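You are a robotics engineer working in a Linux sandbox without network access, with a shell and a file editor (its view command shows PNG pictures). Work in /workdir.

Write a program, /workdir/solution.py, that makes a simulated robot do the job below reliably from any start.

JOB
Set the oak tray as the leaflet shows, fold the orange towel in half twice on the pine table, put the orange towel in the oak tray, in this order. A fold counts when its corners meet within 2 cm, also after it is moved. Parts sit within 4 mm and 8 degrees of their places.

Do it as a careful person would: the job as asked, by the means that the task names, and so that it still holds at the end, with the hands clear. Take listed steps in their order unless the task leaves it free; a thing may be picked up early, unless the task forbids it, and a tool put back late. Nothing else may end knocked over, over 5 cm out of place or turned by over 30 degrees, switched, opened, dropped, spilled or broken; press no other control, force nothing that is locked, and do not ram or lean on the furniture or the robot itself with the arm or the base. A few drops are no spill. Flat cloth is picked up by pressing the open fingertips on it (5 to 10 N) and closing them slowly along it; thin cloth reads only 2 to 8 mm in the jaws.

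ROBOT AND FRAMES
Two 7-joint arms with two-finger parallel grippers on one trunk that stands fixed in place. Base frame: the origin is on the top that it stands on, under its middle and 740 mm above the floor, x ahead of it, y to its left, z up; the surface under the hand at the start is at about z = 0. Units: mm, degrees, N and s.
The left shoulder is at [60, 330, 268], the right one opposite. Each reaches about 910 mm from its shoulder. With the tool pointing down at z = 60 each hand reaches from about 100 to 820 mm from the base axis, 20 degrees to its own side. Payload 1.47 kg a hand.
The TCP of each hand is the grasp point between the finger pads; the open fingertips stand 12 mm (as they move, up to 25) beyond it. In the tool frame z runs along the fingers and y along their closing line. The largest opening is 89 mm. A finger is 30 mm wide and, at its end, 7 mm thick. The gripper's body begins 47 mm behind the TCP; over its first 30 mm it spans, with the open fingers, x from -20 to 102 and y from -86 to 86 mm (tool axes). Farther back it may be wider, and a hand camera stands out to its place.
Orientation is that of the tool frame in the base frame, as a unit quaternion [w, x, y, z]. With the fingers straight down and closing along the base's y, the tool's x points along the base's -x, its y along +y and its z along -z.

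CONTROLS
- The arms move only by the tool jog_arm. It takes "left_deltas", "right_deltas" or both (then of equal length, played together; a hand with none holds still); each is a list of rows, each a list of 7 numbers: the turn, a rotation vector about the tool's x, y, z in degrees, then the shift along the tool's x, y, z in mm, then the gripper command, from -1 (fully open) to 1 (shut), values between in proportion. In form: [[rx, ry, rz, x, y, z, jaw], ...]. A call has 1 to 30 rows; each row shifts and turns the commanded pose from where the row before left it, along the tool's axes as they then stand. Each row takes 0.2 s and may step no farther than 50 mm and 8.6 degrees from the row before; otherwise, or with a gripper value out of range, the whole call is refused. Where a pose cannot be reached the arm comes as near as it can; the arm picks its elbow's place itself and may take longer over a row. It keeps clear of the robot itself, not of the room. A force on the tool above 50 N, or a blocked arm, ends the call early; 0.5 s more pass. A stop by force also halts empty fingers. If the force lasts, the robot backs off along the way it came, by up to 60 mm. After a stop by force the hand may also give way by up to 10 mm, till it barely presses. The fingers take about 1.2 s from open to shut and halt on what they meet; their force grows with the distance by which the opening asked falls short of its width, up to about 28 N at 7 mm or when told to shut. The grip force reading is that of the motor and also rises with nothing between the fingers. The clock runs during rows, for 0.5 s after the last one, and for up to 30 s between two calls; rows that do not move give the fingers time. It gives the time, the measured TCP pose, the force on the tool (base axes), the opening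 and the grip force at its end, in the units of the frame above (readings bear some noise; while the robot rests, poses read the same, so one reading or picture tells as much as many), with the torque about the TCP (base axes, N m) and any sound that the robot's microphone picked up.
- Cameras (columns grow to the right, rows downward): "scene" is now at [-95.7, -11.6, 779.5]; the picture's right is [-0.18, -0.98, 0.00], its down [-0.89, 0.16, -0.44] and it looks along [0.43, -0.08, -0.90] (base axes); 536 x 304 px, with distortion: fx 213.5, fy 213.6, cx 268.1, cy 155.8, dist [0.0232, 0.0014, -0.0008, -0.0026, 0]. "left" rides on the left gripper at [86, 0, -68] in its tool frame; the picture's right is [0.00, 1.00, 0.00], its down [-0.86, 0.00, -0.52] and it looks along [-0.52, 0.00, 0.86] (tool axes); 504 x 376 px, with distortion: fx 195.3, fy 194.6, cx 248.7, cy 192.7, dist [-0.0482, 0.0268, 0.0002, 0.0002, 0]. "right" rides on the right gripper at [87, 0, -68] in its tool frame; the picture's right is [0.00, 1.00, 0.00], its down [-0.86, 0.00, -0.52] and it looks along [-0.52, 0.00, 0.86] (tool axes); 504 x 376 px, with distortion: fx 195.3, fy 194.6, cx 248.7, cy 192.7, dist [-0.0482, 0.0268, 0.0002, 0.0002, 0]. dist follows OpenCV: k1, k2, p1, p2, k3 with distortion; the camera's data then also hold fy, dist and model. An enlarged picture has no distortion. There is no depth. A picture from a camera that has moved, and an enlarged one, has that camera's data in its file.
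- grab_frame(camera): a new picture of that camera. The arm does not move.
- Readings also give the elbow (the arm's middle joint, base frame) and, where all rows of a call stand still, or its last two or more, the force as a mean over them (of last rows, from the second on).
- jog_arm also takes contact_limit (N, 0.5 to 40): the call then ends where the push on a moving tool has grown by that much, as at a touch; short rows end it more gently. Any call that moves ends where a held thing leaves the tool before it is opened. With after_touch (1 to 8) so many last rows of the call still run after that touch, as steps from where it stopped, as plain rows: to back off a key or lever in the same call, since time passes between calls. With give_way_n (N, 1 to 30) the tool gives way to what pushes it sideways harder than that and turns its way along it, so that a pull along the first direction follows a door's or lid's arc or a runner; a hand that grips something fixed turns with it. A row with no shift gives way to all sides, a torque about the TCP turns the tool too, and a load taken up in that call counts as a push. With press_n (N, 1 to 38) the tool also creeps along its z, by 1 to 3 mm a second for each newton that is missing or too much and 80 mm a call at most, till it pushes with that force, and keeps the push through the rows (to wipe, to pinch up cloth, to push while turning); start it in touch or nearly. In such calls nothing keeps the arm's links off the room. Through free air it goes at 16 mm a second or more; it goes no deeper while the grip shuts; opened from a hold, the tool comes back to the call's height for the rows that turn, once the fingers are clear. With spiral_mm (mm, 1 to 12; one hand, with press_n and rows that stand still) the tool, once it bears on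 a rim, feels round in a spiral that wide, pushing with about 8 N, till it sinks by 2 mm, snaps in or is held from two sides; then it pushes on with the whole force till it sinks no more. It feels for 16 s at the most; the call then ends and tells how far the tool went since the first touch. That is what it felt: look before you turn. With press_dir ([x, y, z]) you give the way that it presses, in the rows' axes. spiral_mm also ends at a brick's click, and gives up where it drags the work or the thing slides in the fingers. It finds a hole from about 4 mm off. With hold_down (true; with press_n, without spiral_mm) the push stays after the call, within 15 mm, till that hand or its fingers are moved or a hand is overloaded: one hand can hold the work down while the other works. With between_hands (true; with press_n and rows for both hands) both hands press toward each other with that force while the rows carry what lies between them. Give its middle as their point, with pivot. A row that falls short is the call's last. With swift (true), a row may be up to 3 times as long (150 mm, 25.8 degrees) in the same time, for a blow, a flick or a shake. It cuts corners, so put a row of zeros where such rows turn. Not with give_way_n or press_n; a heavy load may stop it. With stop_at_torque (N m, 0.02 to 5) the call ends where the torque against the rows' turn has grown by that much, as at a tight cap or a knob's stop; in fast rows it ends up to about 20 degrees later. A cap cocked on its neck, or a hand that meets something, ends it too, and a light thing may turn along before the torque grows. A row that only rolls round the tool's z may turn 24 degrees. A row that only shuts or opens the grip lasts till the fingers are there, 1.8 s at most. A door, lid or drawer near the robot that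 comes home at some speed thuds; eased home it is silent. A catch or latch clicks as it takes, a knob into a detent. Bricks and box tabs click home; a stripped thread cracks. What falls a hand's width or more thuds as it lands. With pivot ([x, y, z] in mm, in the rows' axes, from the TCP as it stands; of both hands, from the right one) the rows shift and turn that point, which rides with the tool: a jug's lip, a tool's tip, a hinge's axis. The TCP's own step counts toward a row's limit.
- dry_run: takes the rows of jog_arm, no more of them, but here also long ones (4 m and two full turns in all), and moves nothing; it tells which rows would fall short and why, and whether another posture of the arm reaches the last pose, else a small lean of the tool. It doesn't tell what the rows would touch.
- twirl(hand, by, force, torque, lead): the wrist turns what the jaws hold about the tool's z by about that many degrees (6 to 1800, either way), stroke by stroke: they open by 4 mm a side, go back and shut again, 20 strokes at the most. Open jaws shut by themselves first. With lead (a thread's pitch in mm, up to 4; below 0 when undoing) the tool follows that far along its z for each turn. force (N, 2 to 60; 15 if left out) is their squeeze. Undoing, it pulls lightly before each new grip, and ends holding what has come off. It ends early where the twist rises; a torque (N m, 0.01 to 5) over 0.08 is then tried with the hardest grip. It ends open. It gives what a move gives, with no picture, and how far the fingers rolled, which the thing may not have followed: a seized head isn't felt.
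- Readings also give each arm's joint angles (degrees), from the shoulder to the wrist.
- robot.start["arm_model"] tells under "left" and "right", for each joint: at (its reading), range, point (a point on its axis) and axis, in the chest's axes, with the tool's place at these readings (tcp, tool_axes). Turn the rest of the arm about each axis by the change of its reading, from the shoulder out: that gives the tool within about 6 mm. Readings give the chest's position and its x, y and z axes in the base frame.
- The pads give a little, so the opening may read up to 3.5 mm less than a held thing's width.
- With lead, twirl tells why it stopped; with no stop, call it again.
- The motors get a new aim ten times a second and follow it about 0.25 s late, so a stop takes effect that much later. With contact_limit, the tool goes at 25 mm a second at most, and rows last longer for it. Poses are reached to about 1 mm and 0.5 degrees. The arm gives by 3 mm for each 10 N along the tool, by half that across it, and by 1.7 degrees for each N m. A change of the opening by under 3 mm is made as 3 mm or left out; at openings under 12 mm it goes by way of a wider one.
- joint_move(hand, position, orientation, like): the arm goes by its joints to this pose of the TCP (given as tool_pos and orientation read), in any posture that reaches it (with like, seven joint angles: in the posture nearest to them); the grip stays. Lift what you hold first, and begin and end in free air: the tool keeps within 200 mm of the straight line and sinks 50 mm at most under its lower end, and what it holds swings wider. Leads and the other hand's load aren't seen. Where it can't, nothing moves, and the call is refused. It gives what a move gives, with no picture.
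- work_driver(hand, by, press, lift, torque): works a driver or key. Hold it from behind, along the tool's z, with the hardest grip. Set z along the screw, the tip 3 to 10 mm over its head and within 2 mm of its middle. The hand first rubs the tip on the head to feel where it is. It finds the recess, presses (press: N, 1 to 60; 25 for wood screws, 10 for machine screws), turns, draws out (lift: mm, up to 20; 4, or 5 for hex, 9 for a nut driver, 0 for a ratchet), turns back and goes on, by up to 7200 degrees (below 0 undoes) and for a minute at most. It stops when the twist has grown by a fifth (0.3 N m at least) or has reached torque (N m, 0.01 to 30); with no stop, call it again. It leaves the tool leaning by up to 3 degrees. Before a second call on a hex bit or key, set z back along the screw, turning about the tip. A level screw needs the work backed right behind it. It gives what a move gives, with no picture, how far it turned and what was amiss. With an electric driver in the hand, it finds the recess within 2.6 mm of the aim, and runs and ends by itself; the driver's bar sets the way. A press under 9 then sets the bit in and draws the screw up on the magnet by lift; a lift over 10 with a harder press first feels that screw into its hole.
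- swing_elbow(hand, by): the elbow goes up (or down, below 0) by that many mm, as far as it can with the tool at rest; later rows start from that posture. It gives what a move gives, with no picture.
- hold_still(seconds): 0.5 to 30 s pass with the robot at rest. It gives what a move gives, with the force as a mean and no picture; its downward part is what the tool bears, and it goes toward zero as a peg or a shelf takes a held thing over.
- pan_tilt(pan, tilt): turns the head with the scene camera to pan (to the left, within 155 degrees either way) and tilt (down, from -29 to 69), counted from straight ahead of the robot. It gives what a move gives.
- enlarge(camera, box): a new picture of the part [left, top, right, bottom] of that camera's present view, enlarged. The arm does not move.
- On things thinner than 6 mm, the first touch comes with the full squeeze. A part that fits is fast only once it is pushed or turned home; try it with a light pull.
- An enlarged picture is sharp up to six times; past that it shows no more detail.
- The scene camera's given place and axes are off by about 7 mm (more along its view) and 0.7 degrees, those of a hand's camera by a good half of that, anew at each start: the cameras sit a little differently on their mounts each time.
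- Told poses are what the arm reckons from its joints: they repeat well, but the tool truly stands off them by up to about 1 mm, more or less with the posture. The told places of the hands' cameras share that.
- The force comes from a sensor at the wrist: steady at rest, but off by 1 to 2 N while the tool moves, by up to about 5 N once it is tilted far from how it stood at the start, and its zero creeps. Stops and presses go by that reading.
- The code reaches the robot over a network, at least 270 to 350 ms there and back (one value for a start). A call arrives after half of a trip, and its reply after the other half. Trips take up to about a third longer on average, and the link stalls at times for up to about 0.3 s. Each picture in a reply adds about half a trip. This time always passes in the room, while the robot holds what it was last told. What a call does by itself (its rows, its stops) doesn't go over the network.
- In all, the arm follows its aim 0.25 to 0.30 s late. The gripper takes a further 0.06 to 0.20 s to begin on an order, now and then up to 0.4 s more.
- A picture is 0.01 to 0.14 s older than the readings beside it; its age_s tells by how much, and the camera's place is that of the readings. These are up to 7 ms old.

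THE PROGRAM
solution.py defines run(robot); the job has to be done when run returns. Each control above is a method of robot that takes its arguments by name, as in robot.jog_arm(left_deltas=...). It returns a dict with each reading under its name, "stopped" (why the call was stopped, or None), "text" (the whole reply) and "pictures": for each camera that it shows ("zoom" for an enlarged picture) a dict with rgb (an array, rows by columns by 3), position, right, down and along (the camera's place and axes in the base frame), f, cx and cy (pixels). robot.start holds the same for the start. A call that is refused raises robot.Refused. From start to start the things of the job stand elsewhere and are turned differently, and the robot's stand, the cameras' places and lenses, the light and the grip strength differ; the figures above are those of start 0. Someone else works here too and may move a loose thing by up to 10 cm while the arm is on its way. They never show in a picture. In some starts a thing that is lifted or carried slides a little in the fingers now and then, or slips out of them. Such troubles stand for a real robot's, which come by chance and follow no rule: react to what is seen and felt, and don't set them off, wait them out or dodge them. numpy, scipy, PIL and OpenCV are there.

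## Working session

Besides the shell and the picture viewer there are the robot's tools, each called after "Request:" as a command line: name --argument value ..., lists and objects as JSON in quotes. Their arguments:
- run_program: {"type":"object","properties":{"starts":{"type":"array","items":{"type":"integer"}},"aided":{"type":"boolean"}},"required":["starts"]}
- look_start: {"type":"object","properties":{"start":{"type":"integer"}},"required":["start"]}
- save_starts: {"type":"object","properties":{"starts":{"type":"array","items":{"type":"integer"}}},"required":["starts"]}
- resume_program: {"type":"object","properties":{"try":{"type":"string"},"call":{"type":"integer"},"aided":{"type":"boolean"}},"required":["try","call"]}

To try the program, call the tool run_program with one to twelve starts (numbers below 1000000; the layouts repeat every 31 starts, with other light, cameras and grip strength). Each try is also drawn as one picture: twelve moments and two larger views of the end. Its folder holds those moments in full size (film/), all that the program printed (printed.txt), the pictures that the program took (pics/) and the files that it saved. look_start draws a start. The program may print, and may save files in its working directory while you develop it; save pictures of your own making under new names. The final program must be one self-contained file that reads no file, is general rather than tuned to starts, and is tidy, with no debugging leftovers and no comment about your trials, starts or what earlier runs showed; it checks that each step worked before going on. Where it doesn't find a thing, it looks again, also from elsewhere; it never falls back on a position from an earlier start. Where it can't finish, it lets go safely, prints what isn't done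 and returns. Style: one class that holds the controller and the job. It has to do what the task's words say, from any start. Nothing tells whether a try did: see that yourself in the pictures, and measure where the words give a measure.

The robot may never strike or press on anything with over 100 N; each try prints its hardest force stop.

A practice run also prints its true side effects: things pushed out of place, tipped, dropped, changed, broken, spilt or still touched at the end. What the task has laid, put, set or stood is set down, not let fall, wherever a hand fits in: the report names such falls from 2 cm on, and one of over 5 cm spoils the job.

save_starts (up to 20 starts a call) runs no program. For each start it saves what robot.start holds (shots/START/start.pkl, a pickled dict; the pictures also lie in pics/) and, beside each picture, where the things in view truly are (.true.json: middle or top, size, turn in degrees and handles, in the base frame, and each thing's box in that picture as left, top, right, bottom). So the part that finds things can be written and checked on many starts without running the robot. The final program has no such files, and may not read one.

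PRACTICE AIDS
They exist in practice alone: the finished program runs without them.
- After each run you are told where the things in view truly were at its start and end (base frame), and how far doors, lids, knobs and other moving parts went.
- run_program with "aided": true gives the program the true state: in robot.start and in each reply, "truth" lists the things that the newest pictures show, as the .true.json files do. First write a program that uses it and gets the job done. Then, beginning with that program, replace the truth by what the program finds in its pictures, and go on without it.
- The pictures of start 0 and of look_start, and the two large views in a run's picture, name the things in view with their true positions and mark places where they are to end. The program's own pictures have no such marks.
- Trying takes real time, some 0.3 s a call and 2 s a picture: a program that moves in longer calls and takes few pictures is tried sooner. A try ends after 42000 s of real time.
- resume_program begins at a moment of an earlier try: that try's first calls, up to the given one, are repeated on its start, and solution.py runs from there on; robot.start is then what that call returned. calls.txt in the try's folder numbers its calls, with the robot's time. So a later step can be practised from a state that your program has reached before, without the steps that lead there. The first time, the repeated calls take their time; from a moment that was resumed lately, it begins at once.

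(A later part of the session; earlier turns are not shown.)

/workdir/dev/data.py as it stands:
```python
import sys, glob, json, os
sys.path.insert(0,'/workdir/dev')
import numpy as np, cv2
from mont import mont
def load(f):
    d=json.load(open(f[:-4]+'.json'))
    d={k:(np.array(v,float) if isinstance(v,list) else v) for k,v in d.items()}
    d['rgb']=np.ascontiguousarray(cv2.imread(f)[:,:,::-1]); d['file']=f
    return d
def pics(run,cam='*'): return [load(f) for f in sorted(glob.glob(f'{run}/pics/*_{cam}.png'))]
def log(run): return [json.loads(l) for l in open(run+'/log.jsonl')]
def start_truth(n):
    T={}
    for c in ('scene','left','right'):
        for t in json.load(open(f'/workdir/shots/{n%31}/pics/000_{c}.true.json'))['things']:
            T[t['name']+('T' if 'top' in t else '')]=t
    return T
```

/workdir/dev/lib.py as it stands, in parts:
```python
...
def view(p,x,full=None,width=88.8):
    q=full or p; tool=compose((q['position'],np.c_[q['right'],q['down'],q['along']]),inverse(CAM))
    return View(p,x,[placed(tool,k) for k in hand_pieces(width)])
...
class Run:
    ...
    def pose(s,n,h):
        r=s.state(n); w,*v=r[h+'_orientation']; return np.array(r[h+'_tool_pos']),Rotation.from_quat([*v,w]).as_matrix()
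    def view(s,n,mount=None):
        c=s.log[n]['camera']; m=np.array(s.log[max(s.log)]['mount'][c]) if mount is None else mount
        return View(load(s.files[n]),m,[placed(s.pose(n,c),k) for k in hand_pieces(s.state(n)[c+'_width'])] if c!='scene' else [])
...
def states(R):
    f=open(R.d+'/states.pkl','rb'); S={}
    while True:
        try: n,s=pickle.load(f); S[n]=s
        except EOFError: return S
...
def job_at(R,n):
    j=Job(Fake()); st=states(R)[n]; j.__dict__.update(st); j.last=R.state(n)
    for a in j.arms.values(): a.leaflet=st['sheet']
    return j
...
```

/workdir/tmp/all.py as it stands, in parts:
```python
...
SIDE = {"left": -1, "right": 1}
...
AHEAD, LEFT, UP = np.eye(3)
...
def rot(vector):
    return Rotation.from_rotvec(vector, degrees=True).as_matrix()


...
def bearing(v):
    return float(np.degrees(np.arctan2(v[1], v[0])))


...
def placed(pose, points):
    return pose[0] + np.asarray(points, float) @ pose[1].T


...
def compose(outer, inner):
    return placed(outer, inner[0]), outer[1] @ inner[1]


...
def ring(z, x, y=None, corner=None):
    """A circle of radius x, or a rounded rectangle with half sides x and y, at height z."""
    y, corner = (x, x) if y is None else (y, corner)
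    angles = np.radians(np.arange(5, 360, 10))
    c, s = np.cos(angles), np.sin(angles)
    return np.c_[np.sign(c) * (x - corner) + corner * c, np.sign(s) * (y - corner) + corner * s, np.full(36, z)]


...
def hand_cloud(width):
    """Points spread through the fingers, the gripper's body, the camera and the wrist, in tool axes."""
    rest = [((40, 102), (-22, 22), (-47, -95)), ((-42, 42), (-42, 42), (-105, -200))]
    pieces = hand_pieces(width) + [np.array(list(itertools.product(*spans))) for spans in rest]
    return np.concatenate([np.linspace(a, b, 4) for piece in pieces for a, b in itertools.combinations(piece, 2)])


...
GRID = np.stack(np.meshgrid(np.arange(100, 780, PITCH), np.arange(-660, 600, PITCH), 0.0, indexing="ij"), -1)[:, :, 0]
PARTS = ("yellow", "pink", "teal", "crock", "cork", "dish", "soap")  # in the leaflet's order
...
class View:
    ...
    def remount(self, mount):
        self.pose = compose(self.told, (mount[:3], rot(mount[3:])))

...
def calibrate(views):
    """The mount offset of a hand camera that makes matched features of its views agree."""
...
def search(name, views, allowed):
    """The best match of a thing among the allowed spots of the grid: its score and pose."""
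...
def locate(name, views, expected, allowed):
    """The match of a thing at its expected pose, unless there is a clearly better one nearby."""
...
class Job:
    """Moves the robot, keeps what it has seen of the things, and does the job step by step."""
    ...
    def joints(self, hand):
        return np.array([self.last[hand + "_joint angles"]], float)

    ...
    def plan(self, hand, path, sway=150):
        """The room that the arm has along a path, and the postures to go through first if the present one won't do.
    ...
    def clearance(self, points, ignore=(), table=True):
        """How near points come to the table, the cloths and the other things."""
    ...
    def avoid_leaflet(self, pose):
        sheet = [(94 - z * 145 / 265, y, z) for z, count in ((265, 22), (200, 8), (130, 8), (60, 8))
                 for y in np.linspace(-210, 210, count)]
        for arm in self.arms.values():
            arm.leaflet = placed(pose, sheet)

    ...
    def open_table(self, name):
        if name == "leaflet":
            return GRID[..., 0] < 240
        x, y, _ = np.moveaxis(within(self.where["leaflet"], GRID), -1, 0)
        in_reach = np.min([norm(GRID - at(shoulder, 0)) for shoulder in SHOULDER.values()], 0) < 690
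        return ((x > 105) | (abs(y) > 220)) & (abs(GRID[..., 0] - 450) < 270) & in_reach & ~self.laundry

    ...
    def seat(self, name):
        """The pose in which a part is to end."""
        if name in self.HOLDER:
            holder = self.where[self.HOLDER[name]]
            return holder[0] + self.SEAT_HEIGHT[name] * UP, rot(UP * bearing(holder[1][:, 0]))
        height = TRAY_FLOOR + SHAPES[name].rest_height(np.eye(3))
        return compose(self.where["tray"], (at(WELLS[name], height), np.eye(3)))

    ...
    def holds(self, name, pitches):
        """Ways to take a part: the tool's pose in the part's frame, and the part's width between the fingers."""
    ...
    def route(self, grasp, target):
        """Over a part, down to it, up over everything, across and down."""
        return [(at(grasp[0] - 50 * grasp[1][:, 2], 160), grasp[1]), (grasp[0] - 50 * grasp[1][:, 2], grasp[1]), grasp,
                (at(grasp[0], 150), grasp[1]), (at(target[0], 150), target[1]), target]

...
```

View /workdir/tmp/v.png

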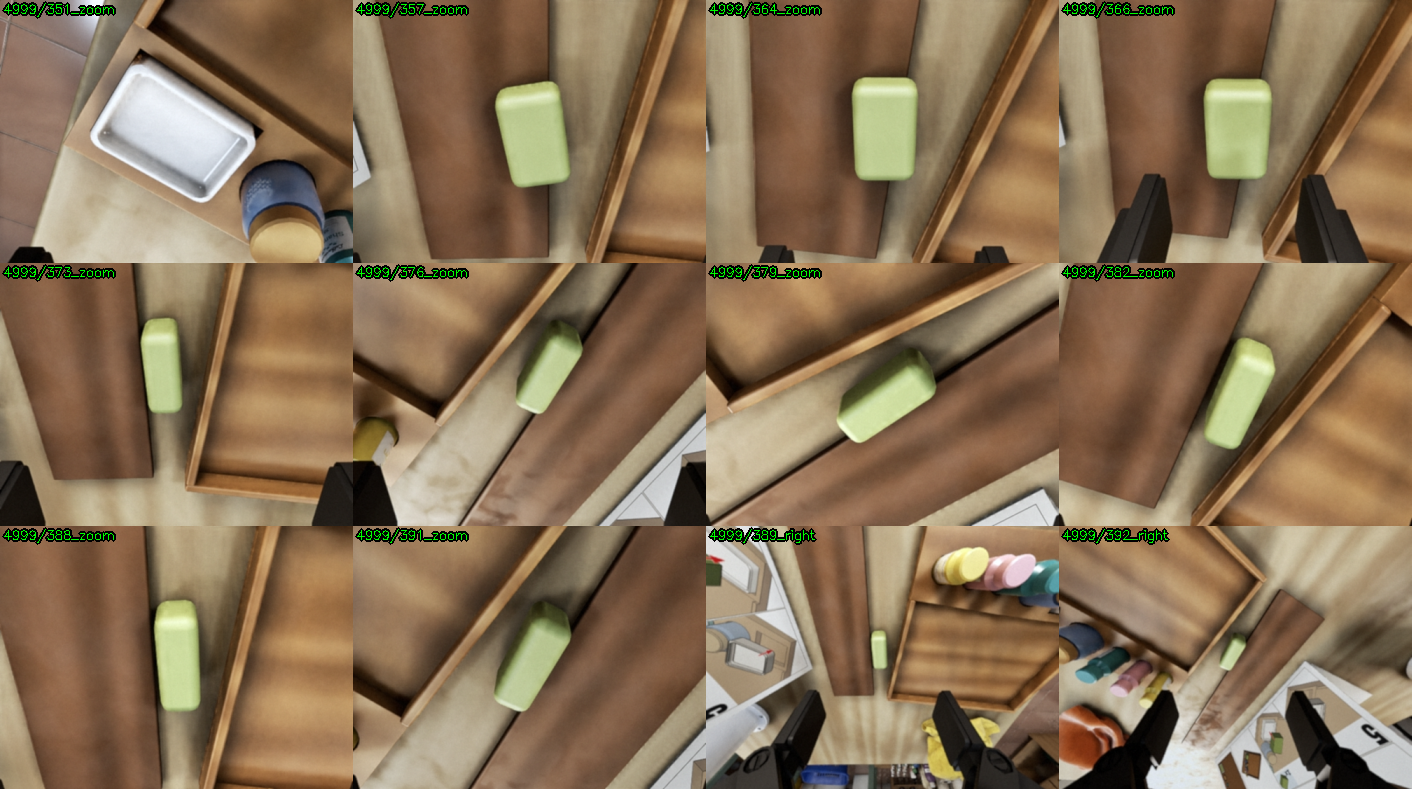

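```bash
cd /workdir; cat src/0_geometry.py src/1_vision.py
```

```text
"""Sets the oak tray as the leaflet shows, folds the orange towel twice and lays it in the tray.

Lengths are mm, angles degrees. A pose is a pair (position, axes) in the base frame.
"""
import contextlib
import itertools

import cv2
import numpy as np
from scipy.ndimage import gaussian_filter1d, minimum_filter1d
from scipy.optimize import least_squares
from scipy.signal import correlate
from scipy.spatial import KDTree
from scipy.spatial.transform import Rotation

SHOULDER = {"left": np.array([60.0, 330.0, 268.0]), "right": np.array([60.0, -330.0, 268.0])}
SIDE = {"left": -1, "right": 1}
FULL_OPEN = 88.8
TOWEL = 395, 275
AHEAD, LEFT, UP = np.eye(3)


class Setback(Exception):
    """A step did not work; it may be tried again."""


# ---------------------------------------------------------------- geometry

def other(hand):
    return "left" if hand == "right" else "right"


def rot(vector):
    return Rotation.from_rotvec(vector, degrees=True).as_matrix()


def rotvec(matrix):
    return Rotation.from_matrix(matrix).as_rotvec(degrees=True)


def norm(v):
    return np.linalg.norm(v, axis=-1)


def unit(v):
    return np.asarray(v, float) / np.maximum(norm(v), 1e-9)[..., None]


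def bearing(v):
    return float(np.degrees(np.arctan2(v[1], v[0])))


def toward(angle):
    return np.array([np.cos(np.radians(angle)), np.sin(np.radians(angle)), 0.0])


def angle_between(a, b):
    return np.degrees(np.arccos(np.clip((unit(a) * unit(b)).sum(-1), -1, 1)))


def swing(a, b):
    """The shortest rotation vector that takes direction a to b."""
    return unit(np.cross(a, b)) * angle_between(a, b)


def wrap(angle, period=360):
    return (angle + period / 2) % period - period / 2


def at(p, z):
    return np.array([p[0], p[1], z], float)


def placed(pose, points):
    return pose[0] + np.asarray(points, float) @ pose[1].T


def within(pose, points):
    return (np.asarray(points, float) - pose[0]) @ pose[1]


def compose(outer, inner):
    return placed(outer, inner[0]), outer[1] @ inner[1]


def inverse(pose):
    return -pose[0] @ pose[1], pose[1].T


def raised(pose, by):
    return pose[0] + by * UP, pose[1]


def attitude(heading, lean=0.0, lean_to=0.0):
    """Tool axes with the camera side at `heading` and the fingers leaning from straight down toward `lean_to`."""
    return rot(np.cross(toward(lean_to), UP) * lean) @ rot(UP * heading) @ np.diag([1.0, -1.0, -1.0])


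def carrying(along, lean):
    """Tool axes that hold the folded towel by its corners, its short edge at `along` and its diagonal downward."""
    return rot(toward(along + 25) * lean) @ attitude(along + 25, 33, along + 25)


def outstretched(rise, lean, heading=0.0):
    """Tool axes with the fingers leaning to the left and then raised toward the front."""
    return rot(UP * heading) @ rot(LEFT * -rise) @ attitude(0, lean, 90)


def split(axes):
    """The heading of tool axes and their lean as a rotation vector."""
    lean = swing(-UP, axes[:, 2])
    return bearing(rot(-lean) @ axes[:, 0]), lean


def tip_length(width):
    """How far the fingertips stand beyond the TCP at this opening."""
    return float(np.interp(width, [0, 20, 30, 40, 50, 70, FULL_OPEN], [24.5, 25.1, 24.8, 24.1, 22.7, 18.6, 12.1]))


def spot(point, axes, z):
    """The pose that puts the shut fingertips over `point`, their lowest edge at height z."""
    return at(point, z + 10 * abs(axes[2, 0]) + 4 * abs(axes[2, 1])) - 25 * axes[:, 2], axes


def ring(z, x, y=None, corner=None):
    """A circle of radius x, or a rounded rectangle with half sides x and y, at height z."""
    y, corner = (x, x) if y is None else (y, corner)
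    angles = np.radians(np.arange(5, 360, 10))
    c, s = np.cos(angles), np.sin(angles)
    return np.c_[np.sign(c) * (x - corner) + corner * c, np.sign(s) * (y - corner) + corner * s, np.full(36, z)]


def along_loop(loop, count):
    """Evenly spaced points round a closed polygon, and its direction at each."""
    sides = np.roll(loop, -1, 0) - loop
    ends = np.cumsum(norm(sides))
    marks = (np.arange(count) + 0.5) * ends[-1] / count
    i = np.searchsorted(ends, marks)
    return loop[i] + sides[i] - unit(sides[i]) * (ends[i] - marks)[:, None], unit(sides[i])


def hand_pieces(width):
    """Convex pieces of the fingers and the gripper's body, in tool axes."""
    tip, half = tip_length(width), width / 2
    pad = [(x, half + y, tip - back) for back, wide, thick in ((0, 10, 7), (30, 15, 14))
           for x in (-wide, wide) for y in (0, thick)]
    link = pad[4:] + [(x, y, -47) for x in (-17, 17) for y in (0.7 * half, 0.5 * half + 64)]
    body = list(itertools.product((-20, 40), (-60, 60), (-47, -77)))
    return [np.array(piece) * [1, side, 1] for piece in (pad, link) for side in (1, -1)] + [np.array(body, float)]


def hand_cloud(width):
    """Points spread through the fingers, the gripper's body, the camera and the wrist, in tool axes."""
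    rest = [((40, 102), (-22, 22), (-47, -95)), ((-42, 42), (-42, 42), (-105, -200))]
    pieces = hand_pieces(width) + [np.array(list(itertools.product(*spans))) for spans in rest]
    return np.concatenate([np.linspace(a, b, 4) for piece in pieces for a, b in itertools.combinations(piece, 2)])


SIDEWAYS = attitude(80, 75, 80)


# ---------------------------------------------------------------- the things of the job

class Shape:
    """A rigid thing: convex pieces, its colour as a streak in chroma, the ways it can lie, and rims of hollows."""

    def __init__(self, pieces, colour, stances, rims=(), round_=False, hollow=True):
        self.pieces, self.points = pieces, np.concatenate(pieces)
        self.colour, self.rims, self.round = colour, rims, round_
        self.stances, self.hollow = stances, hollow

    def rest_height(self, axes):
        return -(self.points @ axes[2]).min()

    def distance(self, pose, points):
        """How far points are from the thing's bounding cylinder or box; below zero inside."""
        low, high = self.points.min(0), self.points.max(0)
        local = within(pose, points) - (low + high) / 2
        beyond = abs(local) - (high - low) / 2
        if self.round:
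            beyond = np.stack([norm(local[..., :2]) - high[0], beyond[..., 2]], -1)
        return norm(np.maximum(beyond, 0)) + np.minimum(beyond.max(-1), 0)

    def outline(self, pose, eye, count):
        """Points on the visible edges, their outward normals across the line of sight, and which are rims."""
        look = unit(pose[0] - eye)
        across = np.linalg.svd(look[None])[2][1:]

        def flat(points):
            return np.float32((points - eye) @ across.T / ((points - eye) @ look)[:, None])

        pieces = [placed(pose, piece) for piece in self.pieces]
        hulls = [piece[cv2.convexHull(flat(piece), returnPoints=False)[:, 0]] for piece in pieces]
        loops = hulls + [placed(pose, rim) for rim in self.rims if look @ pose[1][:, 2] < -0.2]
        lengths = [norm(np.roll(loop, 1, 0) - loop).sum() for loop in loops]
        found = []
        for i, loop in enumerate(loops):
            points, tangents = along_loop(loop, max(8, round(count * lengths[i] / sum(lengths))))
            normals = unit(np.cross(tangents, points - eye))
            normals *= np.sign((normals * (points - points.mean(0))).sum())
            for point, normal, q in zip(points, normals, flat(points).tolist()):
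                if i >= len(hulls) or all(cv2.pointPolygonTest(flat(h), q, False) < 0 for h in hulls if h is not loop):
                    found.append((point, normal, i >= len(hulls)))
        return [np.array(column) for column in zip(*found)]


def stack(*rings):
    return np.concatenate([ring(*r) for r in rings])


def box(*spans):
    return np.array(list(itertools.product(*spans)), float)


def turned(step, span=360, tipped=(0, 0, 0)):
    return [rot(UP * yaw) @ rot(tipped) for yaw in range(0, span, step)]


def bottle(colour):
    body, cap = stack((-36, 13), (-34, 14.5), (16.5, 14.5), (22, 9.5)), stack((23, 11.2), (34.5, 11.2), (36, 9.5))
    return Shape([body, cap], colour, turned(360) + turned(20, tipped=90 * LEFT), round_=True)


# The well that the leaflet gives each part, in the tray's frame: x, y, and its radius or half sides
WELLS = {"yellow": (92, 107, 15.7), "pink": (92, 68, 15.7), "teal": (92, 29, 15.7), "crock": (92, -20, 24),
         "dish": (92, -92.5, 28, 39, 0.1)}
TRAY_FLOOR, WELL_TOP, TRAY_RIM, BAY_MIDDLE = 6, 18, 24, (-37, 0, 0)
BAY_RIM = np.array([(x, 131 * side, z) for side in (1, -1)
                    for x, z in ((53, WELL_TOP), (53, TRAY_RIM), (-126, TRAY_RIM))[::side]])
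WHITE = [(-0.01, -0.02), (0.05, 0.08), 0.05]
SHAPES = {
    "yellow": bottle([(0.03, 0.5), (0.2, 1.0), 0.06]),
    "pink": bottle([(0.12, -0.02), (0.42, 0.06), 0.07]),
    "teal": bottle([(-0.3, 0.02), (-0.7, 0.05), 0.09]),
    "crock": Shape([stack((-23, 21), (-13, 22.5), (12, 22.5), (23, 20))], [(-0.15, -0.18), (0.25, -0.4), 0.09],
                   turned(360) + turned(30, tipped=90 * LEFT), [ring(22, 15.5)], round_=True),
    "cork": Shape([stack((-2.5, 19), (8, 19), (10.5, 17)), stack((-10.5, 14), (-2.5, 15))],
                  [(0.15, 0.38), (0.35, 0.66), 0.05], turned(360), [ring(9, 18.2)], round_=True, hollow=False),
    "dish": Shape([stack((-12, 25.5, 36, 7.5), (11, 27, 38, 8), (12, 26, 37, 7))], WHITE, turned(12, 180),
                  [ring(12, 23, 34, 3)]),
    "soap": Shape([stack((-11, 14, 25, 3), (-6, 17, 28, 6.5), (6, 17, 28, 6.5), (11, 14, 25, 3))],
                  [(-0.05, 0.25), (-0.08, 0.7), 0.06], turned(15, 180) + turned(15, 180, 90 * LEFT)),
    "tray": Shape([box((-135, 53), (-140, 140), (0, TRAY_RIM)), box((53, 135), (-140, 140), (0, WELL_TOP))],
                  [(0.18, 0.33), (0.36, 0.52), 0.07], turned(3),
                  [ring(WELL_TOP, *well[2:]) + at(well, 0) for well in WELLS.values()] + [BAY_RIM]),
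    "board": Shape([box((-42.5, 42.5), (-220, 220), (0, 8))], [(0.22, 0.2), (0.42, 0.42), 0.05], turned(2, 180)),
    "leaflet": Shape([np.r_[box([94], (-210, 210), [2]), box([-51], (-210, 210), [265])]], WHITE,
                     [rot(UP * yaw) for yaw in range(-12, 13, 2)]),
}
PITCH = 4
GRID = np.stack(np.meshgrid(np.arange(100, 780, PITCH), np.arange(-660, 600, PITCH), 0.0, indexing="ij"), -1)[:, :, 0]
PARTS = ("yellow", "pink", "teal", "crock", "cork", "dish", "soap")  # in the leaflet's order
BRIGHT_PARTS = ("yellow", "pink", "teal", "crock", "soap")


# ---------------------------------------------------------------- vision

class View:
    """A picture with its camera, corrected by the camera's offset on its mount."""

    def __init__(self, picture, mount, hidden=()):
        self.told = np.array(picture["position"]), np.c_[picture["right"], picture["down"], picture["along"]]
        self.focal = np.array([picture["f"], picture.get("fy", picture["f"])])
        self.middle = np.array([picture["cx"], picture["cy"]])
        self.dist = np.array(picture.get("dist", np.zeros(5)), float)
        self.rgb = np.ascontiguousarray(picture["rgb"])
        self.lab = cv2.cvtColor(cv2.GaussianBlur(np.float32(self.rgb) / 255, (0, 0), 0.6), cv2.COLOR_RGB2Lab)
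        self.lab[..., 0] *= 0.7
        self.chroma = -np.diff(np.log(np.float32(self.rgb) + 8))
        self.likenesses = {}
        self.remount(mount)
        self.clear = np.ones(self.rgb.shape[:2], np.uint8)
        for piece in hidden:
            self.hide(piece)

    def remount(self, mount):
        self.pose = compose(self.told, (mount[:3], rot(mount[3:])))

    def hide(self, piece):
        """Marks what a convex piece covers as not seen."""
        piece = piece[within(self.pose, piece)[:, 2] > 5]
        if len(piece) > 2:
            hull = cv2.convexHull(np.int32(self.project(piece)))
            cv2.fillConvexPoly(self.clear, hull, 0)
            cv2.polylines(self.clear, [hull], True, 0, int(self.focal[0] / 20))

    def project(self, points):
        local = within(self.pose, points)
        x, y = np.moveaxis(np.clip(local[..., :2] / np.maximum(local[..., 2:], 1), -2, 2), -1, 0)
        k1, k2, p1, p2, k3 = self.dist
        r2 = x * x + y * y
        gain = 1 + r2 * (k1 + r2 * (k2 + r2 * k3)) + 2 * (p1 * y + p2 * x)
        return np.stack([x * gain + p2 * r2, y * gain + p1 * r2], -1) * self.focal + self.middle

    def sight(self, pixels):
        """Unit lines of sight in the camera's axes."""
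        matrix = np.r_[np.c_[np.diag(self.focal), self.middle], [UP]]
        flat = cv2.undistortPoints(np.float64(pixels).reshape(-1, 1, 2), matrix, self.dist)[:, 0]
        return unit(np.c_[flat, np.ones(len(flat))])

    def likeness(self, colour):
        key = str(colour)
        if key not in self.likenesses:
            offset, streak = self.chroma - np.float32(colour[0]), np.float32(colour[1]) - np.float32(colour[0])
            off = norm(offset - np.clip(offset @ streak / (streak @ streak), 0, 1)[..., None] * streak)
            self.likenesses[key] = np.float32(1 / (1 + (off / colour[2] / 1.3) ** 4))
        return self.likenesses[key]

    def redness(self):
        """Red over green, allowing for the way the camera bleaches bright colours."""
        red, green, _ = cv2.split(cv2.GaussianBlur(np.float32(self.rgb), (0, 0), 0.6))
        return np.log((red + 20) / (green + 20)) / (1 - (red / 310) ** 2)


def sample(image, pixels):
    return cv2.remap(image, np.float32(pixels), None, cv2.INTER_LINEAR)


def calibrate(views):
    """The mount offset of a hand camera that makes matched features of its views agree."""
    sift = cv2.SIFT_create(1500, contrastThreshold=0.015, enable_precise_upscale=True)
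    features, pairs = [], []
    for view in views:
        keys, codes = sift.detectAndCompute(cv2.cvtColor(view.rgb, cv2.COLOR_RGB2GRAY), view.clear)
        features.append((view.told, view.sight([key.pt for key in keys]), codes))
    for (first, a, a_codes), (second, b, b_codes) in itertools.combinations(features, 2):
        good = [m for m, n in cv2.BFMatcher().knnMatch(a_codes, b_codes, k=2) if m.distance < 0.8 * n.distance]
        if good and norm(first[0] - second[0]) > 40:
            pairs.append((first, second, a[[m.queryIdx for m in good]], b[[m.trainIdx for m in good]]))

    def misses(mount):
        out, turn = [], rot(mount[3:])
        for first, second, a, b in pairs:
            a, b = a @ (first[1] @ turn).T, b @ (second[1] @ turn).T
            base = placed(first, mount[:3]) - placed(second, mount[:3])
            out.append((np.cross(base, a) * b).sum(1) / np.hypot(norm(np.cross(base, a)), norm(np.cross(base, b))))
        return np.concatenate(out) * views[0].focal[0]

    mount = np.zeros(6)
    for gate, scale in ((10, 2), (3, 0.5), (1.2, 0.3)):
        kept = abs(misses(mount)) < gate
        mount = least_squares(lambda m: np.r_[misses(m)[kept], m[:3] / 13, m[3:] / 1.3], mount,
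                              loss="cauchy", f_scale=scale).x
    return mount


def agreement(shape, views, pose, shifts, turns, slack, count):
    """How well the shape's edges match the views, from 0 to 1, for each of many small changes of a pose."""
    total, weight = 0, 0
    for view in views:
        points, normals, rim = shape.outline(pose, view.pose[0], count)
        outward = view.project(points + normals) - view.project(points)
        pixels = view.project(pose[0] + shifts[:, None] + (points - pose[0]) @ turns.transpose(0, 2, 1))
        inner, outer = pixels - max(slack, 2.5) * outward, pixels + max(slack, 2.5) * outward
        step = sample(view.lab, pixels + slack * outward) - sample(view.lab, pixels - slack * outward)
        like = view.likeness(shape.colour)
        inside, outside = sample(like, inner), sample(like, outer)
        contrast = np.where(rim, np.maximum(step[..., 0] * (1 if shape.hollow else -1), 0), norm(step))
        colour = np.where(rim, 0.3 + 0.7 * outside, (0.3 + 0.7 * inside) * (1 - 0.6 * outside))
        seen = sample(view.clear, inner) & sample(view.clear, outer)
        total = total + (seen * colour * contrast / (contrast + 6)).mean(1)
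        weight = weight + seen.mean(1)
    return total / np.maximum(weight, (0.7 if shape.points.max() < 50 else 0.3) * min(len(views), 3))


def refine(shape, views, pose, shift, turn, frame=np.eye(3), rounds=12):
    """Anneals a pose within the given spreads along and about the axes of `frame`; gives its score and itself."""
    random, count = np.random.default_rng(0), 90 + 30 * len(shape.rims)
    for scale in np.geomspace(1, 0.1, rounds):
        steps = random.normal(size=(160, 6)) * scale * np.r_[shift, turn]
        shifts, turns = steps[:, :3] @ frame.T, steps[:, 3:] @ frame.T
        if shape.round:
            turns -= np.outer(turns @ pose[1][:, 2], pose[1][:, 2])
        scores = agreement(shape, views, pose, shifts, rot(turns), max(0.7, scale * max(shift)), count)
        best = np.argsort(-scores)[:8]
        pose = pose[0] + shifts[best].mean(0), rot(turns[best].mean(0)) @ pose[1]
    return agreement(shape, views, pose, np.zeros((1, 3)), np.eye(3)[None], 1.5, count)[0], pose


def settle(name, views, pose, spread):
    """Refines a pose that may be about `spread` mm off; gives its score and itself."""
    shape = SHAPES[name]
    if name not in PARTS:
        return refine(shape, views, pose, [spread, spread, 3 * (name == "tray")], [0, 0, spread / 3])
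    lying = abs(pose[1][2, 2]) < 0.5
    level = rot(swing(pose[1][:, 2], at(pose[1][:, 2], 0) if lying else UP)) @ pose[1]
    flat = refine(shape, views, (pose[0], level), [spread] * 3, [0, 0, 2 * spread])
    tilted = refine(shape, views, flat[1], [2] * 3, [8] * 3)
    return tilted if tilted[0] > flat[0] + 0.04 else flat


def colour_vote(colour, views, points):
    """The share of the views that show the colour at each point."""
    pixels = [view.project(points) for view in views]
    seen = [sample(view.clear, px) for view, px in zip(views, pixels)]
    likes = [sample(view.likeness(colour), px) for view, px in zip(views, pixels)]
    return np.float32((np.array(likes) * seen).sum(0) / (np.sum(seen, 0) + 0.5))


def blur(image, spread):
    return cv2.GaussianBlur(image, (0, 0), spread)


def expanse(colour, views):
    """The spots of the grid in or beside a patch of the colour that is larger than any of the parts."""
    _, labels, stats, _ = cv2.connectedComponentsWithStats(np.uint8(colour_vote(colour, views, GRID + 20 * UP) > 0.45))
    large = (stats[labels, cv2.CC_STAT_AREA] * PITCH ** 2 > 9000) & (labels > 0)
    return cv2.dilate(np.uint8(large), None, iterations=4)


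def part_guesses(shape, views):
    """For each way a small part can lie: the height of its middle, and how much each spot looks like a blob of it."""
    votes = {}
    for axes in shape.stances:
        height = round(shape.rest_height(axes) + 5)
        if height not in votes:
            vote = colour_vote(shape.colour, views, GRID + height * UP)
            votes[height] = blur(vote, 2) - 0.7 * blur(vote, 8)
        yield axes, height, votes[height]


def edge_guesses(shape, views):
    """For each turn of a large thing: how well its low edges line up with those seen, at each spot."""
    points, normals, _ = shape.outline((np.zeros(3), np.eye(3)), 1e4 * UP, 500)
    points, normals = points[points[:, 2] < 30], normals[points[:, 2] < 30]
    edges, seen = 0, 0.5
    for view in views:
        pixels = view.project(GRID + np.median(points[:, 2]) * UP)
        clear = cv2.erode(sample(view.clear, pixels), None)
        dx, dy = np.gradient(sample(blur(view.lab, 1), pixels), axis=(0, 1))
        doubled = ((dx + 1j * dy) ** 2).sum(-1)
        edges, seen = edges + clear * doubled / (abs(doubled) + 6), seen + clear
    for axes in shape.stances:
        template = np.zeros((131, 131), complex)
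        cells = np.int32(np.round(points @ axes[:2].T / PITCH)) + 65
        np.add.at(template, tuple(cells.T), (normals @ axes[:2].T @ [1, 1j]) ** 2)
        yield axes, 0, correlate(edges / seen, template, "same").real


def search(name, views, allowed):
    """The best match of a thing among the allowed spots of the grid: its score and pose."""
    shape, small = SHAPES[name], name in PARTS
    too_large = expanse(shape.colour, views) * (name in BRIGHT_PARTS)
    guesses, found = [], []
    for axes, height, vote in (part_guesses if small else edge_guesses)(shape, views):
        vote = (vote * (1 - 0.7 * too_large))[allowed]
        best = np.argsort(-vote)[:400 if small else 60]
        guesses.append((vote[best[0]], GRID[allowed][best] + height * UP, axes))

    def merit(score, pose):
        afloat = abs(pose[0][2] - shape.rest_height(pose[1]) - 25) > 33
        return score - 0.2 * afloat - 0.2 * too_large.flat[norm(GRID - at(pose[0], 0)).argmin()]

    for _, spots, axes in sorted(guesses, key=lambda guess: -guess[0])[:24]:
        while len(spots):
            near = norm(spots - spots[0]) < 60
            scores = agreement(shape, views, (spots[0], axes), spots[near] - spots[0], np.eye(3)[None], 3,
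                               32 if small else 100)
            pose = spots[near][scores.argmax()], axes
            found.append((merit(scores.max(), pose), pose))
            spots = spots[~near]
    shortlist = []
    for _, pose in sorted(found, key=lambda match: -match[0]):
        if len(shortlist) < 6 and sum(norm(pose[0] - listed[0]) < 40 for listed in shortlist) < (2 if small else 3):
            shortlist.append(pose)
    best = max((settle(name, views, pose, 4) for pose in shortlist), key=lambda match: merit(*match))
    return merit(*best), best[1]


def locate(name, views, expected, allowed):
    """The match of a thing at its expected pose, unless there is a clearly better one nearby."""
    score, pose = settle(name, views, expected, 4)
    if score < 0.55:
        nearby = search(name, views, allowed & (norm(GRID - at(expected[0], 0)) < 110))
        if nearby[0] > score + 0.08 * (score > 0.3):
            return nearby
    return score, pose


def fit_wells(view, pose, wells, height_free):
    """The tray's pose that lays the rims of these wells on the steps in brightness of one view."""
    loops = [along_loop(ring(WELL_TOP, *well[2:]) + at(well, 0), 3 * round(well[2])) for well in wells]
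    points, tangents = map(np.concatenate, zip(*loops))
    normals, spread = np.cross(tangents, UP), np.array([3, 3, 3 * height_free, 0.5])
    random, best, middle = np.random.default_rng(0), np.zeros(4), points.mean(0)
    for scale in np.geomspace(1, 0.06, 16):
        trials = best + random.normal(size=(300, 4)) * scale * spread
        turns, middles = rot(np.outer(-trials[:, 3], UP)), middle + trials[:, None, :3]
        sides = [view.project(placed(pose, (points - middle + side * max(0.8, 2 * scale) * normals) @ turns + middles))
                 for side in (1, -1)]
        step = sample(view.lab, sides[0])[..., 0] - sample(view.lab, sides[1])[..., 0]
        scores = (sample(view.clear, sides[0]) * sample(view.clear, sides[1]) * step / (abs(step) + 8)).sum(1)
        best = trials[np.argsort(-scores)[:12]].mean(0)
    turn = rot(UP * best[3])
    return compose(pose, (best[:3] + middle - turn @ middle, turn))
```

Request:
save_starts --starts '[4999,4992]'

```text
shots/4999: start.pkl, pics/000_scene.true.json, pics/000_right.true.json, pics/000_left.true.json
shots/4992: start.pkl, pics/000_scene.true.json, pics/000_right.true.json, pics/000_left.true.json
```

```bash
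cd /workdir; cat dev/lib.py; cat dev/mk.sh; cat dev/m_f.py; cat runs/103_start4999/pics/373_zoom.json; ls runs/103_start4999/pics | grep -v json | head -30 | tr '\n' ' '
```

```text
import sys, glob, json, pickle, time
sys.path.insert(0,'/workdir/dev')
from data import *
open('/workdir/tmp/all.py','w').write(''.join(open(_f).read() for _f in sorted(glob.glob('/workdir/src/[0-9]*.py'))))
exec(compile(open('/workdir/tmp/all.py').read(),'/workdir/tmp/all.py','exec'))
np.set_printoptions(precision=1,suppress=True,linewidth=200)
NAMES={'yellow':'yellow miniature','pink':'pink miniature','teal':'teal miniature','crock':'stoneware crock','cork':'wide cork','dish':'china dish','soap':'olive soap tablet','tray':'oak tray','board':'toiletries board','leaflet':'oak tray leaflet'}
CAM=(np.array([86.5,0,-68]),np.array([[0,1,0],[-.856,0,-.517],[-.517,0,.856]]).T)
def view(p,x,full=None,width=88.8):
    q=full or p; tool=compose((q['position'],np.c_[q['right'],q['down'],q['along']]),inverse(CAM))
    return View(p,x,[placed(tool,k) for k in hand_pieces(width)])
def draw(v,items,crop=None,size=250):
    im=v.rgb[:,:,::-1].copy(); im[v.clear==0]=im[v.clear==0]//2+np.uint8([100,0,0]); o=np.zeros(2); k=1
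    if crop is not None:
        c=v.project(crop[0]); r=norm(v.project(crop[0]+crop[1]*v.pose[1][:,0])-c); k=size/2/r; o=c-r
        im=cv2.warpAffine(im,np.array([[k,0,-k*o[0]],[0,k,-k*o[1]]]),(size,size),flags=cv2.INTER_CUBIC)
    for sh,pose in items:
        for q in (v.project(sh.outline(pose,v.pose[0],70)[0])-o)*k: cv2.circle(im,tuple(np.int32(q*16)),14,(0,0,255),-1,cv2.LINE_AA,4)
    return im
class Run:
    def __init__(s,d):
        s.d=d if d.startswith('runs') else 'runs/'+d; s.log={r['n']:r for r in log(s.d)}
        fs=[f for f in sorted(glob.glob(s.d+'/pics/*.png'),key=lambda f:int(f.split('/')[-1].split('_')[0])) if not f.split('/')[-1].startswith('000_')]
        ns=[n for n,r in s.log.items() if r['call'] in ('grab_frame','enlarge')]
        s.files=dict(zip(ns,fs))
    def state(s,n): return [r for k,r in s.log.items() if k<=n and 'left_tool_pos' in r][-1]
    def pose(s,n,h):
        r=s.state(n); w,*v=r[h+'_orientation']; return np.array(r[h+'_tool_pos']),Rotation.from_quat([*v,w]).as_matrix()
    def view(s,n,mount=None):
        c=s.log[n]['camera']; m=np.array(s.log[max(s.log)]['mount'][c]) if mount is None else mount
        return View(load(s.files[n]),m,[placed(s.pose(n,c),k) for k in hand_pieces(s.state(n)[c+'_width'])] if c!='scene' else [])
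    def truth(s,n,name):
        return [t for k,r in s.log.items() if k<=n for t in r.get('truth',[]) if t['name']==NAMES.get(name,name) and 'top' not in t][-1]
def states(R):
    f=open(R.d+'/states.pkl','rb'); S={}
    while True:
        try: n,s=pickle.load(f); S[n]=s
        except EOFError: return S
def cases(pattern,kind='search',names=PARTS,last=260):
    import re
    for d in sorted(glob.glob('runs/'+pattern)):
        R=Run(d); S=states(R); seen=set()
        for l in open(d+'/say.txt'):
            m=re.match(r'#(\d+) '+kind+r' (\w+)',l)
            if m and 24<int(m[1])<last and m[2] in names and R.log[int(m[1])]['call']=='enlarge':
                n,name=int(m[1]),m[2]; t=R.truth(n,name); key=(name,*t['centre'],len(S[n]['set']))
                if key in seen: continue
                seen.add(key); vs=[R.view(k) for k in [k for k in R.files if k<=n][-2 if kind=='search' else -1:]]
                for p in S[n]['set']*(name=='tray')+list(S[n]['held'][:1] if S[n]['held'] else ()):
                    for v in vs[-1:] if S[n]['held'] and p==S[n]['held'][0] else vs: v.hide(placed(S[n]['where'][p],SHAPES[p].points))
                yield d[5:],n,name,vs,t
class Fake:
    Refused=KeyError
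    def __init__(s): s.start=pickle.load(open('/workdir/shots/0/start.pkl','rb'))
def job_at(R,n):
    j=Job(Fake()); st=states(R)[n]; j.__dict__.update(st); j.last=R.state(n)
    for a in j.arms.values(): a.leaflet=st['sheet']
    return j
def rectify(v,pose,xs,ys,z):
    G=np.stack(np.meshgrid(xs,ys,float(z),indexing='ij'),-1)[:,:,0]; return sample(v.rgb,v.project(placed(pose,G)))[:,:,::-1].copy()
#!/bin/bash
# mk.sh MAIN [RUN N] : dev build = src + trace + main (+ the job's state at my call number N of RUN, for boot())
cd /workdir; rm -f tmp/v.png; cat src/[0-8]*.py dev/trace.py dev/$1.py > solution.py
python3 - $2 $3 >> solution.py <<'P'
import sys,pickle,zlib,base64
st=None
if len(sys.argv)>2:
    f=open(f'runs/{sys.argv[1]}/states.pkl','rb')
    while True:
        try: n,s=pickle.load(f)
        except EOFError: break
        if n>int(sys.argv[2]): break
    st=base64.b64encode(zlib.compress(pickle.dumps(s)))
print('_STATE=',st)
P
python3 -m py_compile solution.py
_S['max']=8; _S['cap']=130
def fine(j,tag,*more):
    k=_corners()[_S.get('order',[0,1,2,3])]
    if tag=='fold1': say('RESULT',tag,(k[1]-k[0])[:2].round(),(k[3]-k[2])[:2].round(),'over',k[:,0].round()-740,*more)
    else: d=max(norm((a-b)[:2]) for a in k for b in k); say('RESULT',tag,int(d),(k-k[0])[1:,:2].round().astype(int),'3D',max(norm(a-b) for a in k for b in k),*more); return d
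def _flat(r,j):
    k=_corners(); far=np.argsort(k[:,0])[2:].tolist(); _S['order']=sorted(range(4),key=lambda i:(k[i,1]>k[:,1].mean(),i in far)); say('FLAT'); say('RESULT','face',int(np.sign(np.cross(k[1]-k[0],k[2]-k[1])[2])))
_wrap(Job,'spread',_flat)
_wrap(Job,'set_tray',lambda r,j:say('CLEARED',j.edge,j.lane()))
_wrap(Job,'fold_lengthwise',lambda r,j,o:fine(j,'fold1',(_corners()[_S['order']][:,1]-np.array(r)[[1,1,0,0],1]).round()))
_wrap(Job,'see_packet',lambda r,j,e:fine(j,'fold2',(r-e)[:2]))
_wrap(Job,'see_bay',lambda r,j:fine(j,'end',2*r.frame(90)[1],r.area/100))
_wrap(Job,'take_corners',lambda r,j,h,*a:(j.look(h),h=='right' and fine(j,'gripped',j.width(h))))
_wrap(globals(),'stagger',lambda r,*a:fine(None,'stagger',r))
_wrap(Job,'turn_over',lambda r,j,s:say('RESULT','turned'))
@guarded
def run(robot):
    j = Job(robot); u=j.work(); j.look('scene'); say('RESULT','undone',str(u))
{"position": [417.8, -53.8, 218.1], "right": [0.9994, -0.0349, -0.0003], "down": [-0.0297, -0.8549, 0.5179], "along": [-0.0184, -0.5176, -0.8555], "f": 485.3, "cx": 258.9, "cy": 178.5, "age_s": 0.021}000_left.png 000_right.png 000_scene.png 001_left.png 002_right.png 005_left.png 006_right.png 012_left.png 013_right.png 015_left.png 016_right.png 019_left.png 020_right.png 022_left.png 023_right.png 026_left.png 027_right.png 029_left.png 030_right.png 033_left.png 034_right.png 037_zoom.png 038_right.png 041_zoom.png 042_right.png 044_zoom.png 045_right.png 048_zoom.png 049_right.png 051_zoom.png 
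```

```bash
cd /workdir; cat > tmp/s1.py <<'E'
exec(open("dev/lib.py").read())
P='runs/103_start4999/pics/'
class F2(Fake):
    def __init__(s): s.start=pickle.load(open('/workdir/shots/4999/start.pkl','rb'))
j=Job(F2())
vs=[view(load(P+f'{n:03d}_right.png'),np.zeros(6)) for n in (2,13,16,20,23,27,30,34)]
m=calibrate(vs); print(m)
T={t['name']:t for t in json.load(open('shots/4999/pics/000_scene.true.json'))} if 1 else 0
for k,t in T.items(): print(k,{a:b for a,b in t.items() if a not in('box','name')})
for v in vs: v.remount(m)
j.where['leaflet']=search('leaflet',vs[2:],j.open_table('leaflet'))[1]
j.laundry=np.zeros(GRID.shape[:2],bool)
for n in ('tray','board'):
    s,j.where[n]=search(n,vs[2:],j.open_table(n)); print(n,s,j.where[n][0],bearing(j.where[n][1][:,0]))
e=(np.array([385,-159,19.]),np.eye(3))
for a,b in ((373,376),(379,382),(388,391),(394,397),(402,406)):
    v2=[view(load(P+f'{n}_zoom.png'),m,load(P+f'{n+1}_right.png')) for n in (a,b)]
    s,e=locate('soap',v2,e,j.open_table('soap')); print(s,e[0],e[1].T.round(2).tolist())
j.where['soap']=e
pickle.dump(j.where,open('tmp/w4999.pkl','wb'))
E
python3 tmp/s1.py
```

```text
[-0.7 -0.1  7.2 -0.2  0.2 -0.3]Traceback (most recent call last):
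  File "/workdir/tmp/s1.py", line 8, in <module>
    T={t['name']:t for t in json.load(open('shots/4999/pics/000_scene.true.json'))} if 1 else 0
       ~^^^^^^^^
TypeError: string indices must be integers, not 'str'
```

```bash
cd /workdir; head -c 300 shots/4999/pics/000_scene.true.json; sed -i '/^T=/d;/^for k,t in T/d' tmp/s1.py; echo; python3 tmp/s1.py
```

```text
{"time_s": 0.0, "things": [{"name": "oak tray", "centre": [574.0, -160.0, 12.0], "size": [270.0, 280.0, 24.0], "yaw": 80.0, "tilt": 0, "foot_top_z": [0.0, 24.0], "box": [267, 69, 345, 137]}, {"name": "teal miniature", "centre": [432.0, 53.0, 14.0], "size": [29.0, 29.0, 72.0], "yaw": 89.0, "tilt": 90
[-0.7 -0.1  7.2 -0.2  0.2 -0.3]
tray 0.5733425835766357 [ 573.2 -160.9   -0.3] 80.15509895305287
board 0.3386707305908203 [345.  -19.6   0. ] 0.19978295082166703
0.7372323274612427 [ 402.1 -159.1   17.1] [[0.0, 0.0, -1.0], [-0.03, 1.0, 0.0], [1.0, 0.03, 0.0]]
0.7211893200874329 [ 402.  -159.4   16.9] [[0.0, 0.0, -1.0], [-0.04, 1.0, 0.0], [1.0, 0.04, 0.0]]
0.7381795644760132 [ 402.1 -159.2   16.9] [[0.0, 0.0, -1.0], [-0.03, 1.0, 0.0], [1.0, 0.03, 0.0]]
0.7443820238113403 [ 402.2 -159.1   17.3] [[0.0, 0.0, -1.0], [-0.04, 1.0, 0.0], [1.0, 0.04, 0.0]]
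0.7403416633605957 [ 402.1 -159.2   17.3] [[0.0, 0.0, -1.0], [-0.03, 1.0, 0.0], [1.0, 0.03, 0.0]]
```

```bash
cd /workdir; cat > tmp/s2.py <<'E'
exec(open("dev/lib.py").read())
class F2(Fake):
    def __init__(s): s.start=pickle.load(open('/workdir/shots/4999/start.pkl','rb'))
R=Run('102_start626'); S=states(R)
n=[k for k in S if 'dish' in S[k]['set']][3]
j=job_at(R,n); print(j.pose('right')[0],j.joints('right'),j.pose('left')[0])
j.where=pickle.load(open('tmp/w4999.pkl','rb')); j.avoid_leaflet(j.where['leaflet']); print(j.where['leaflet'][0])
for p in PARTS[:-1]: j.where[p]=j.seat(p)
j.cloth=np.array([[581,261,10.]])+ring(0,80)
name='soap'
for flip in (np.eye(3),rot(LEFT*180)):
  j.where['soap']=compose(j.where['soap'],(np.zeros(3),flip))
  for hold,w in j.holds('soap',[-90,-75,-65,-45,-35,35,45,65,75,90]):
    g=compose(j.where[name],hold)
    if g[1][2,2]>0: continue
    gap=min(j.clearance(placed(g,hand_cloud(x)),[name]) for x in (w,w+16))
    print(int(w),g[0],g[1][:,2],g[1][:,0],'gap',round(gap,1),[round(j.plan(h,j.route(g,g))[0]) for h in SIDE])
E
python3 tmp/s2.py
```

```text
[ 352.1 -177.   150.4] [[ 97.2 -49.9 -64.2 147.7 -47.3  68.7 125.9]] [438.6 469.6 291.2]
[174.4   7.    0. ]
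55 [ 421.8 -158.5   26.2] [-0.8 -0.  -0.6] [ 0.6  0.  -0.8] gap -33.1 [-88, 18]
55 [ 420.  -158.6   28.3] [-0.7 -0.  -0.7] [ 0.7  0.  -0.7] gap -13.3 [-56, 26]
55 [ 415.6 -158.7   31.3] [-0.4 -0.  -0.9] [ 0.9  0.  -0.4] gap -0.7 [-2, 38]
55 [ 413.1 -158.8   32.3] [-0.3 -0.  -1. ] [ 1.   0.  -0.3] gap 0.9 [6, 37]
55 [ 409.1 -159.    32.8] [ 0.  0. -1.] [1. 0. 0.] gap 3.0 [13, 35]
55 [ 409.1 -159.    32.8] [ 0. -0. -1.] [-1. -0.  0.] gap 3.0 [13, 24]
55 [ 413.1 -158.8   32.3] [-0.3 -0.  -1. ] [-1.  -0.   0.3] gap 0.9 [6, 17]
55 [ 415.6 -158.7   31.3] [-0.4 -0.  -0.9] [-0.9 -0.   0.4] gap -0.7 [-2, 14]
55 [ 420.  -158.6   28.3] [-0.7 -0.  -0.7] [-0.7 -0.   0.7] gap -2.9 [-60, 27]
55 [ 421.8 -158.5   26.2] [-0.8 -0.  -0.6] [-0.6 -0.   0.8] gap -4.3 [-70, 19]
55 [ 395.1 -159.4   32.8] [ 0.  0. -1.] [1. 0. 0.] gap 3.3 [14, 35]
55 [ 391.1 -159.6   32.3] [ 0.3  0.  -1. ] [1.  0.  0.3] gap 0.9 [11, 27]
55 [ 388.6 -159.6   31.3] [ 0.4  0.  -0.9] [0.9 0.  0.4] gap -0.3 [12, 20]
55 [ 384.2 -159.8   28.3] [ 0.7  0.  -0.7] [0.7 0.  0.7] gap 0.7 [-29, -29]
55 [ 382.4 -159.8   26.2] [ 0.8  0.  -0.6] [0.6 0.  0.8] gap -17.9 [-63, -55]
55 [ 382.4 -159.8   26.2] [ 0.8  0.  -0.6] [-0.6 -0.  -0.8] gap -27.4 [-63, -55]
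55 [ 384.2 -159.8   28.3] [ 0.7  0.  -0.7] [-0.7 -0.  -0.7] gap -13.5 [-29, -29]
55 [ 388.6 -159.6   31.3] [ 0.4  0.  -0.9] [-0.9 -0.  -0.4] gap -0.3 [12, 19]
55 [ 391.1 -159.6   32.3] [ 0.3  0.  -1. ] [-1.  -0.  -0.3] gap 0.9 [11, 27]
55 [ 395.1 -159.4   32.8] [ 0.  0. -1.] [-1. -0. -0.] gap 3.3 [14, 23]
```

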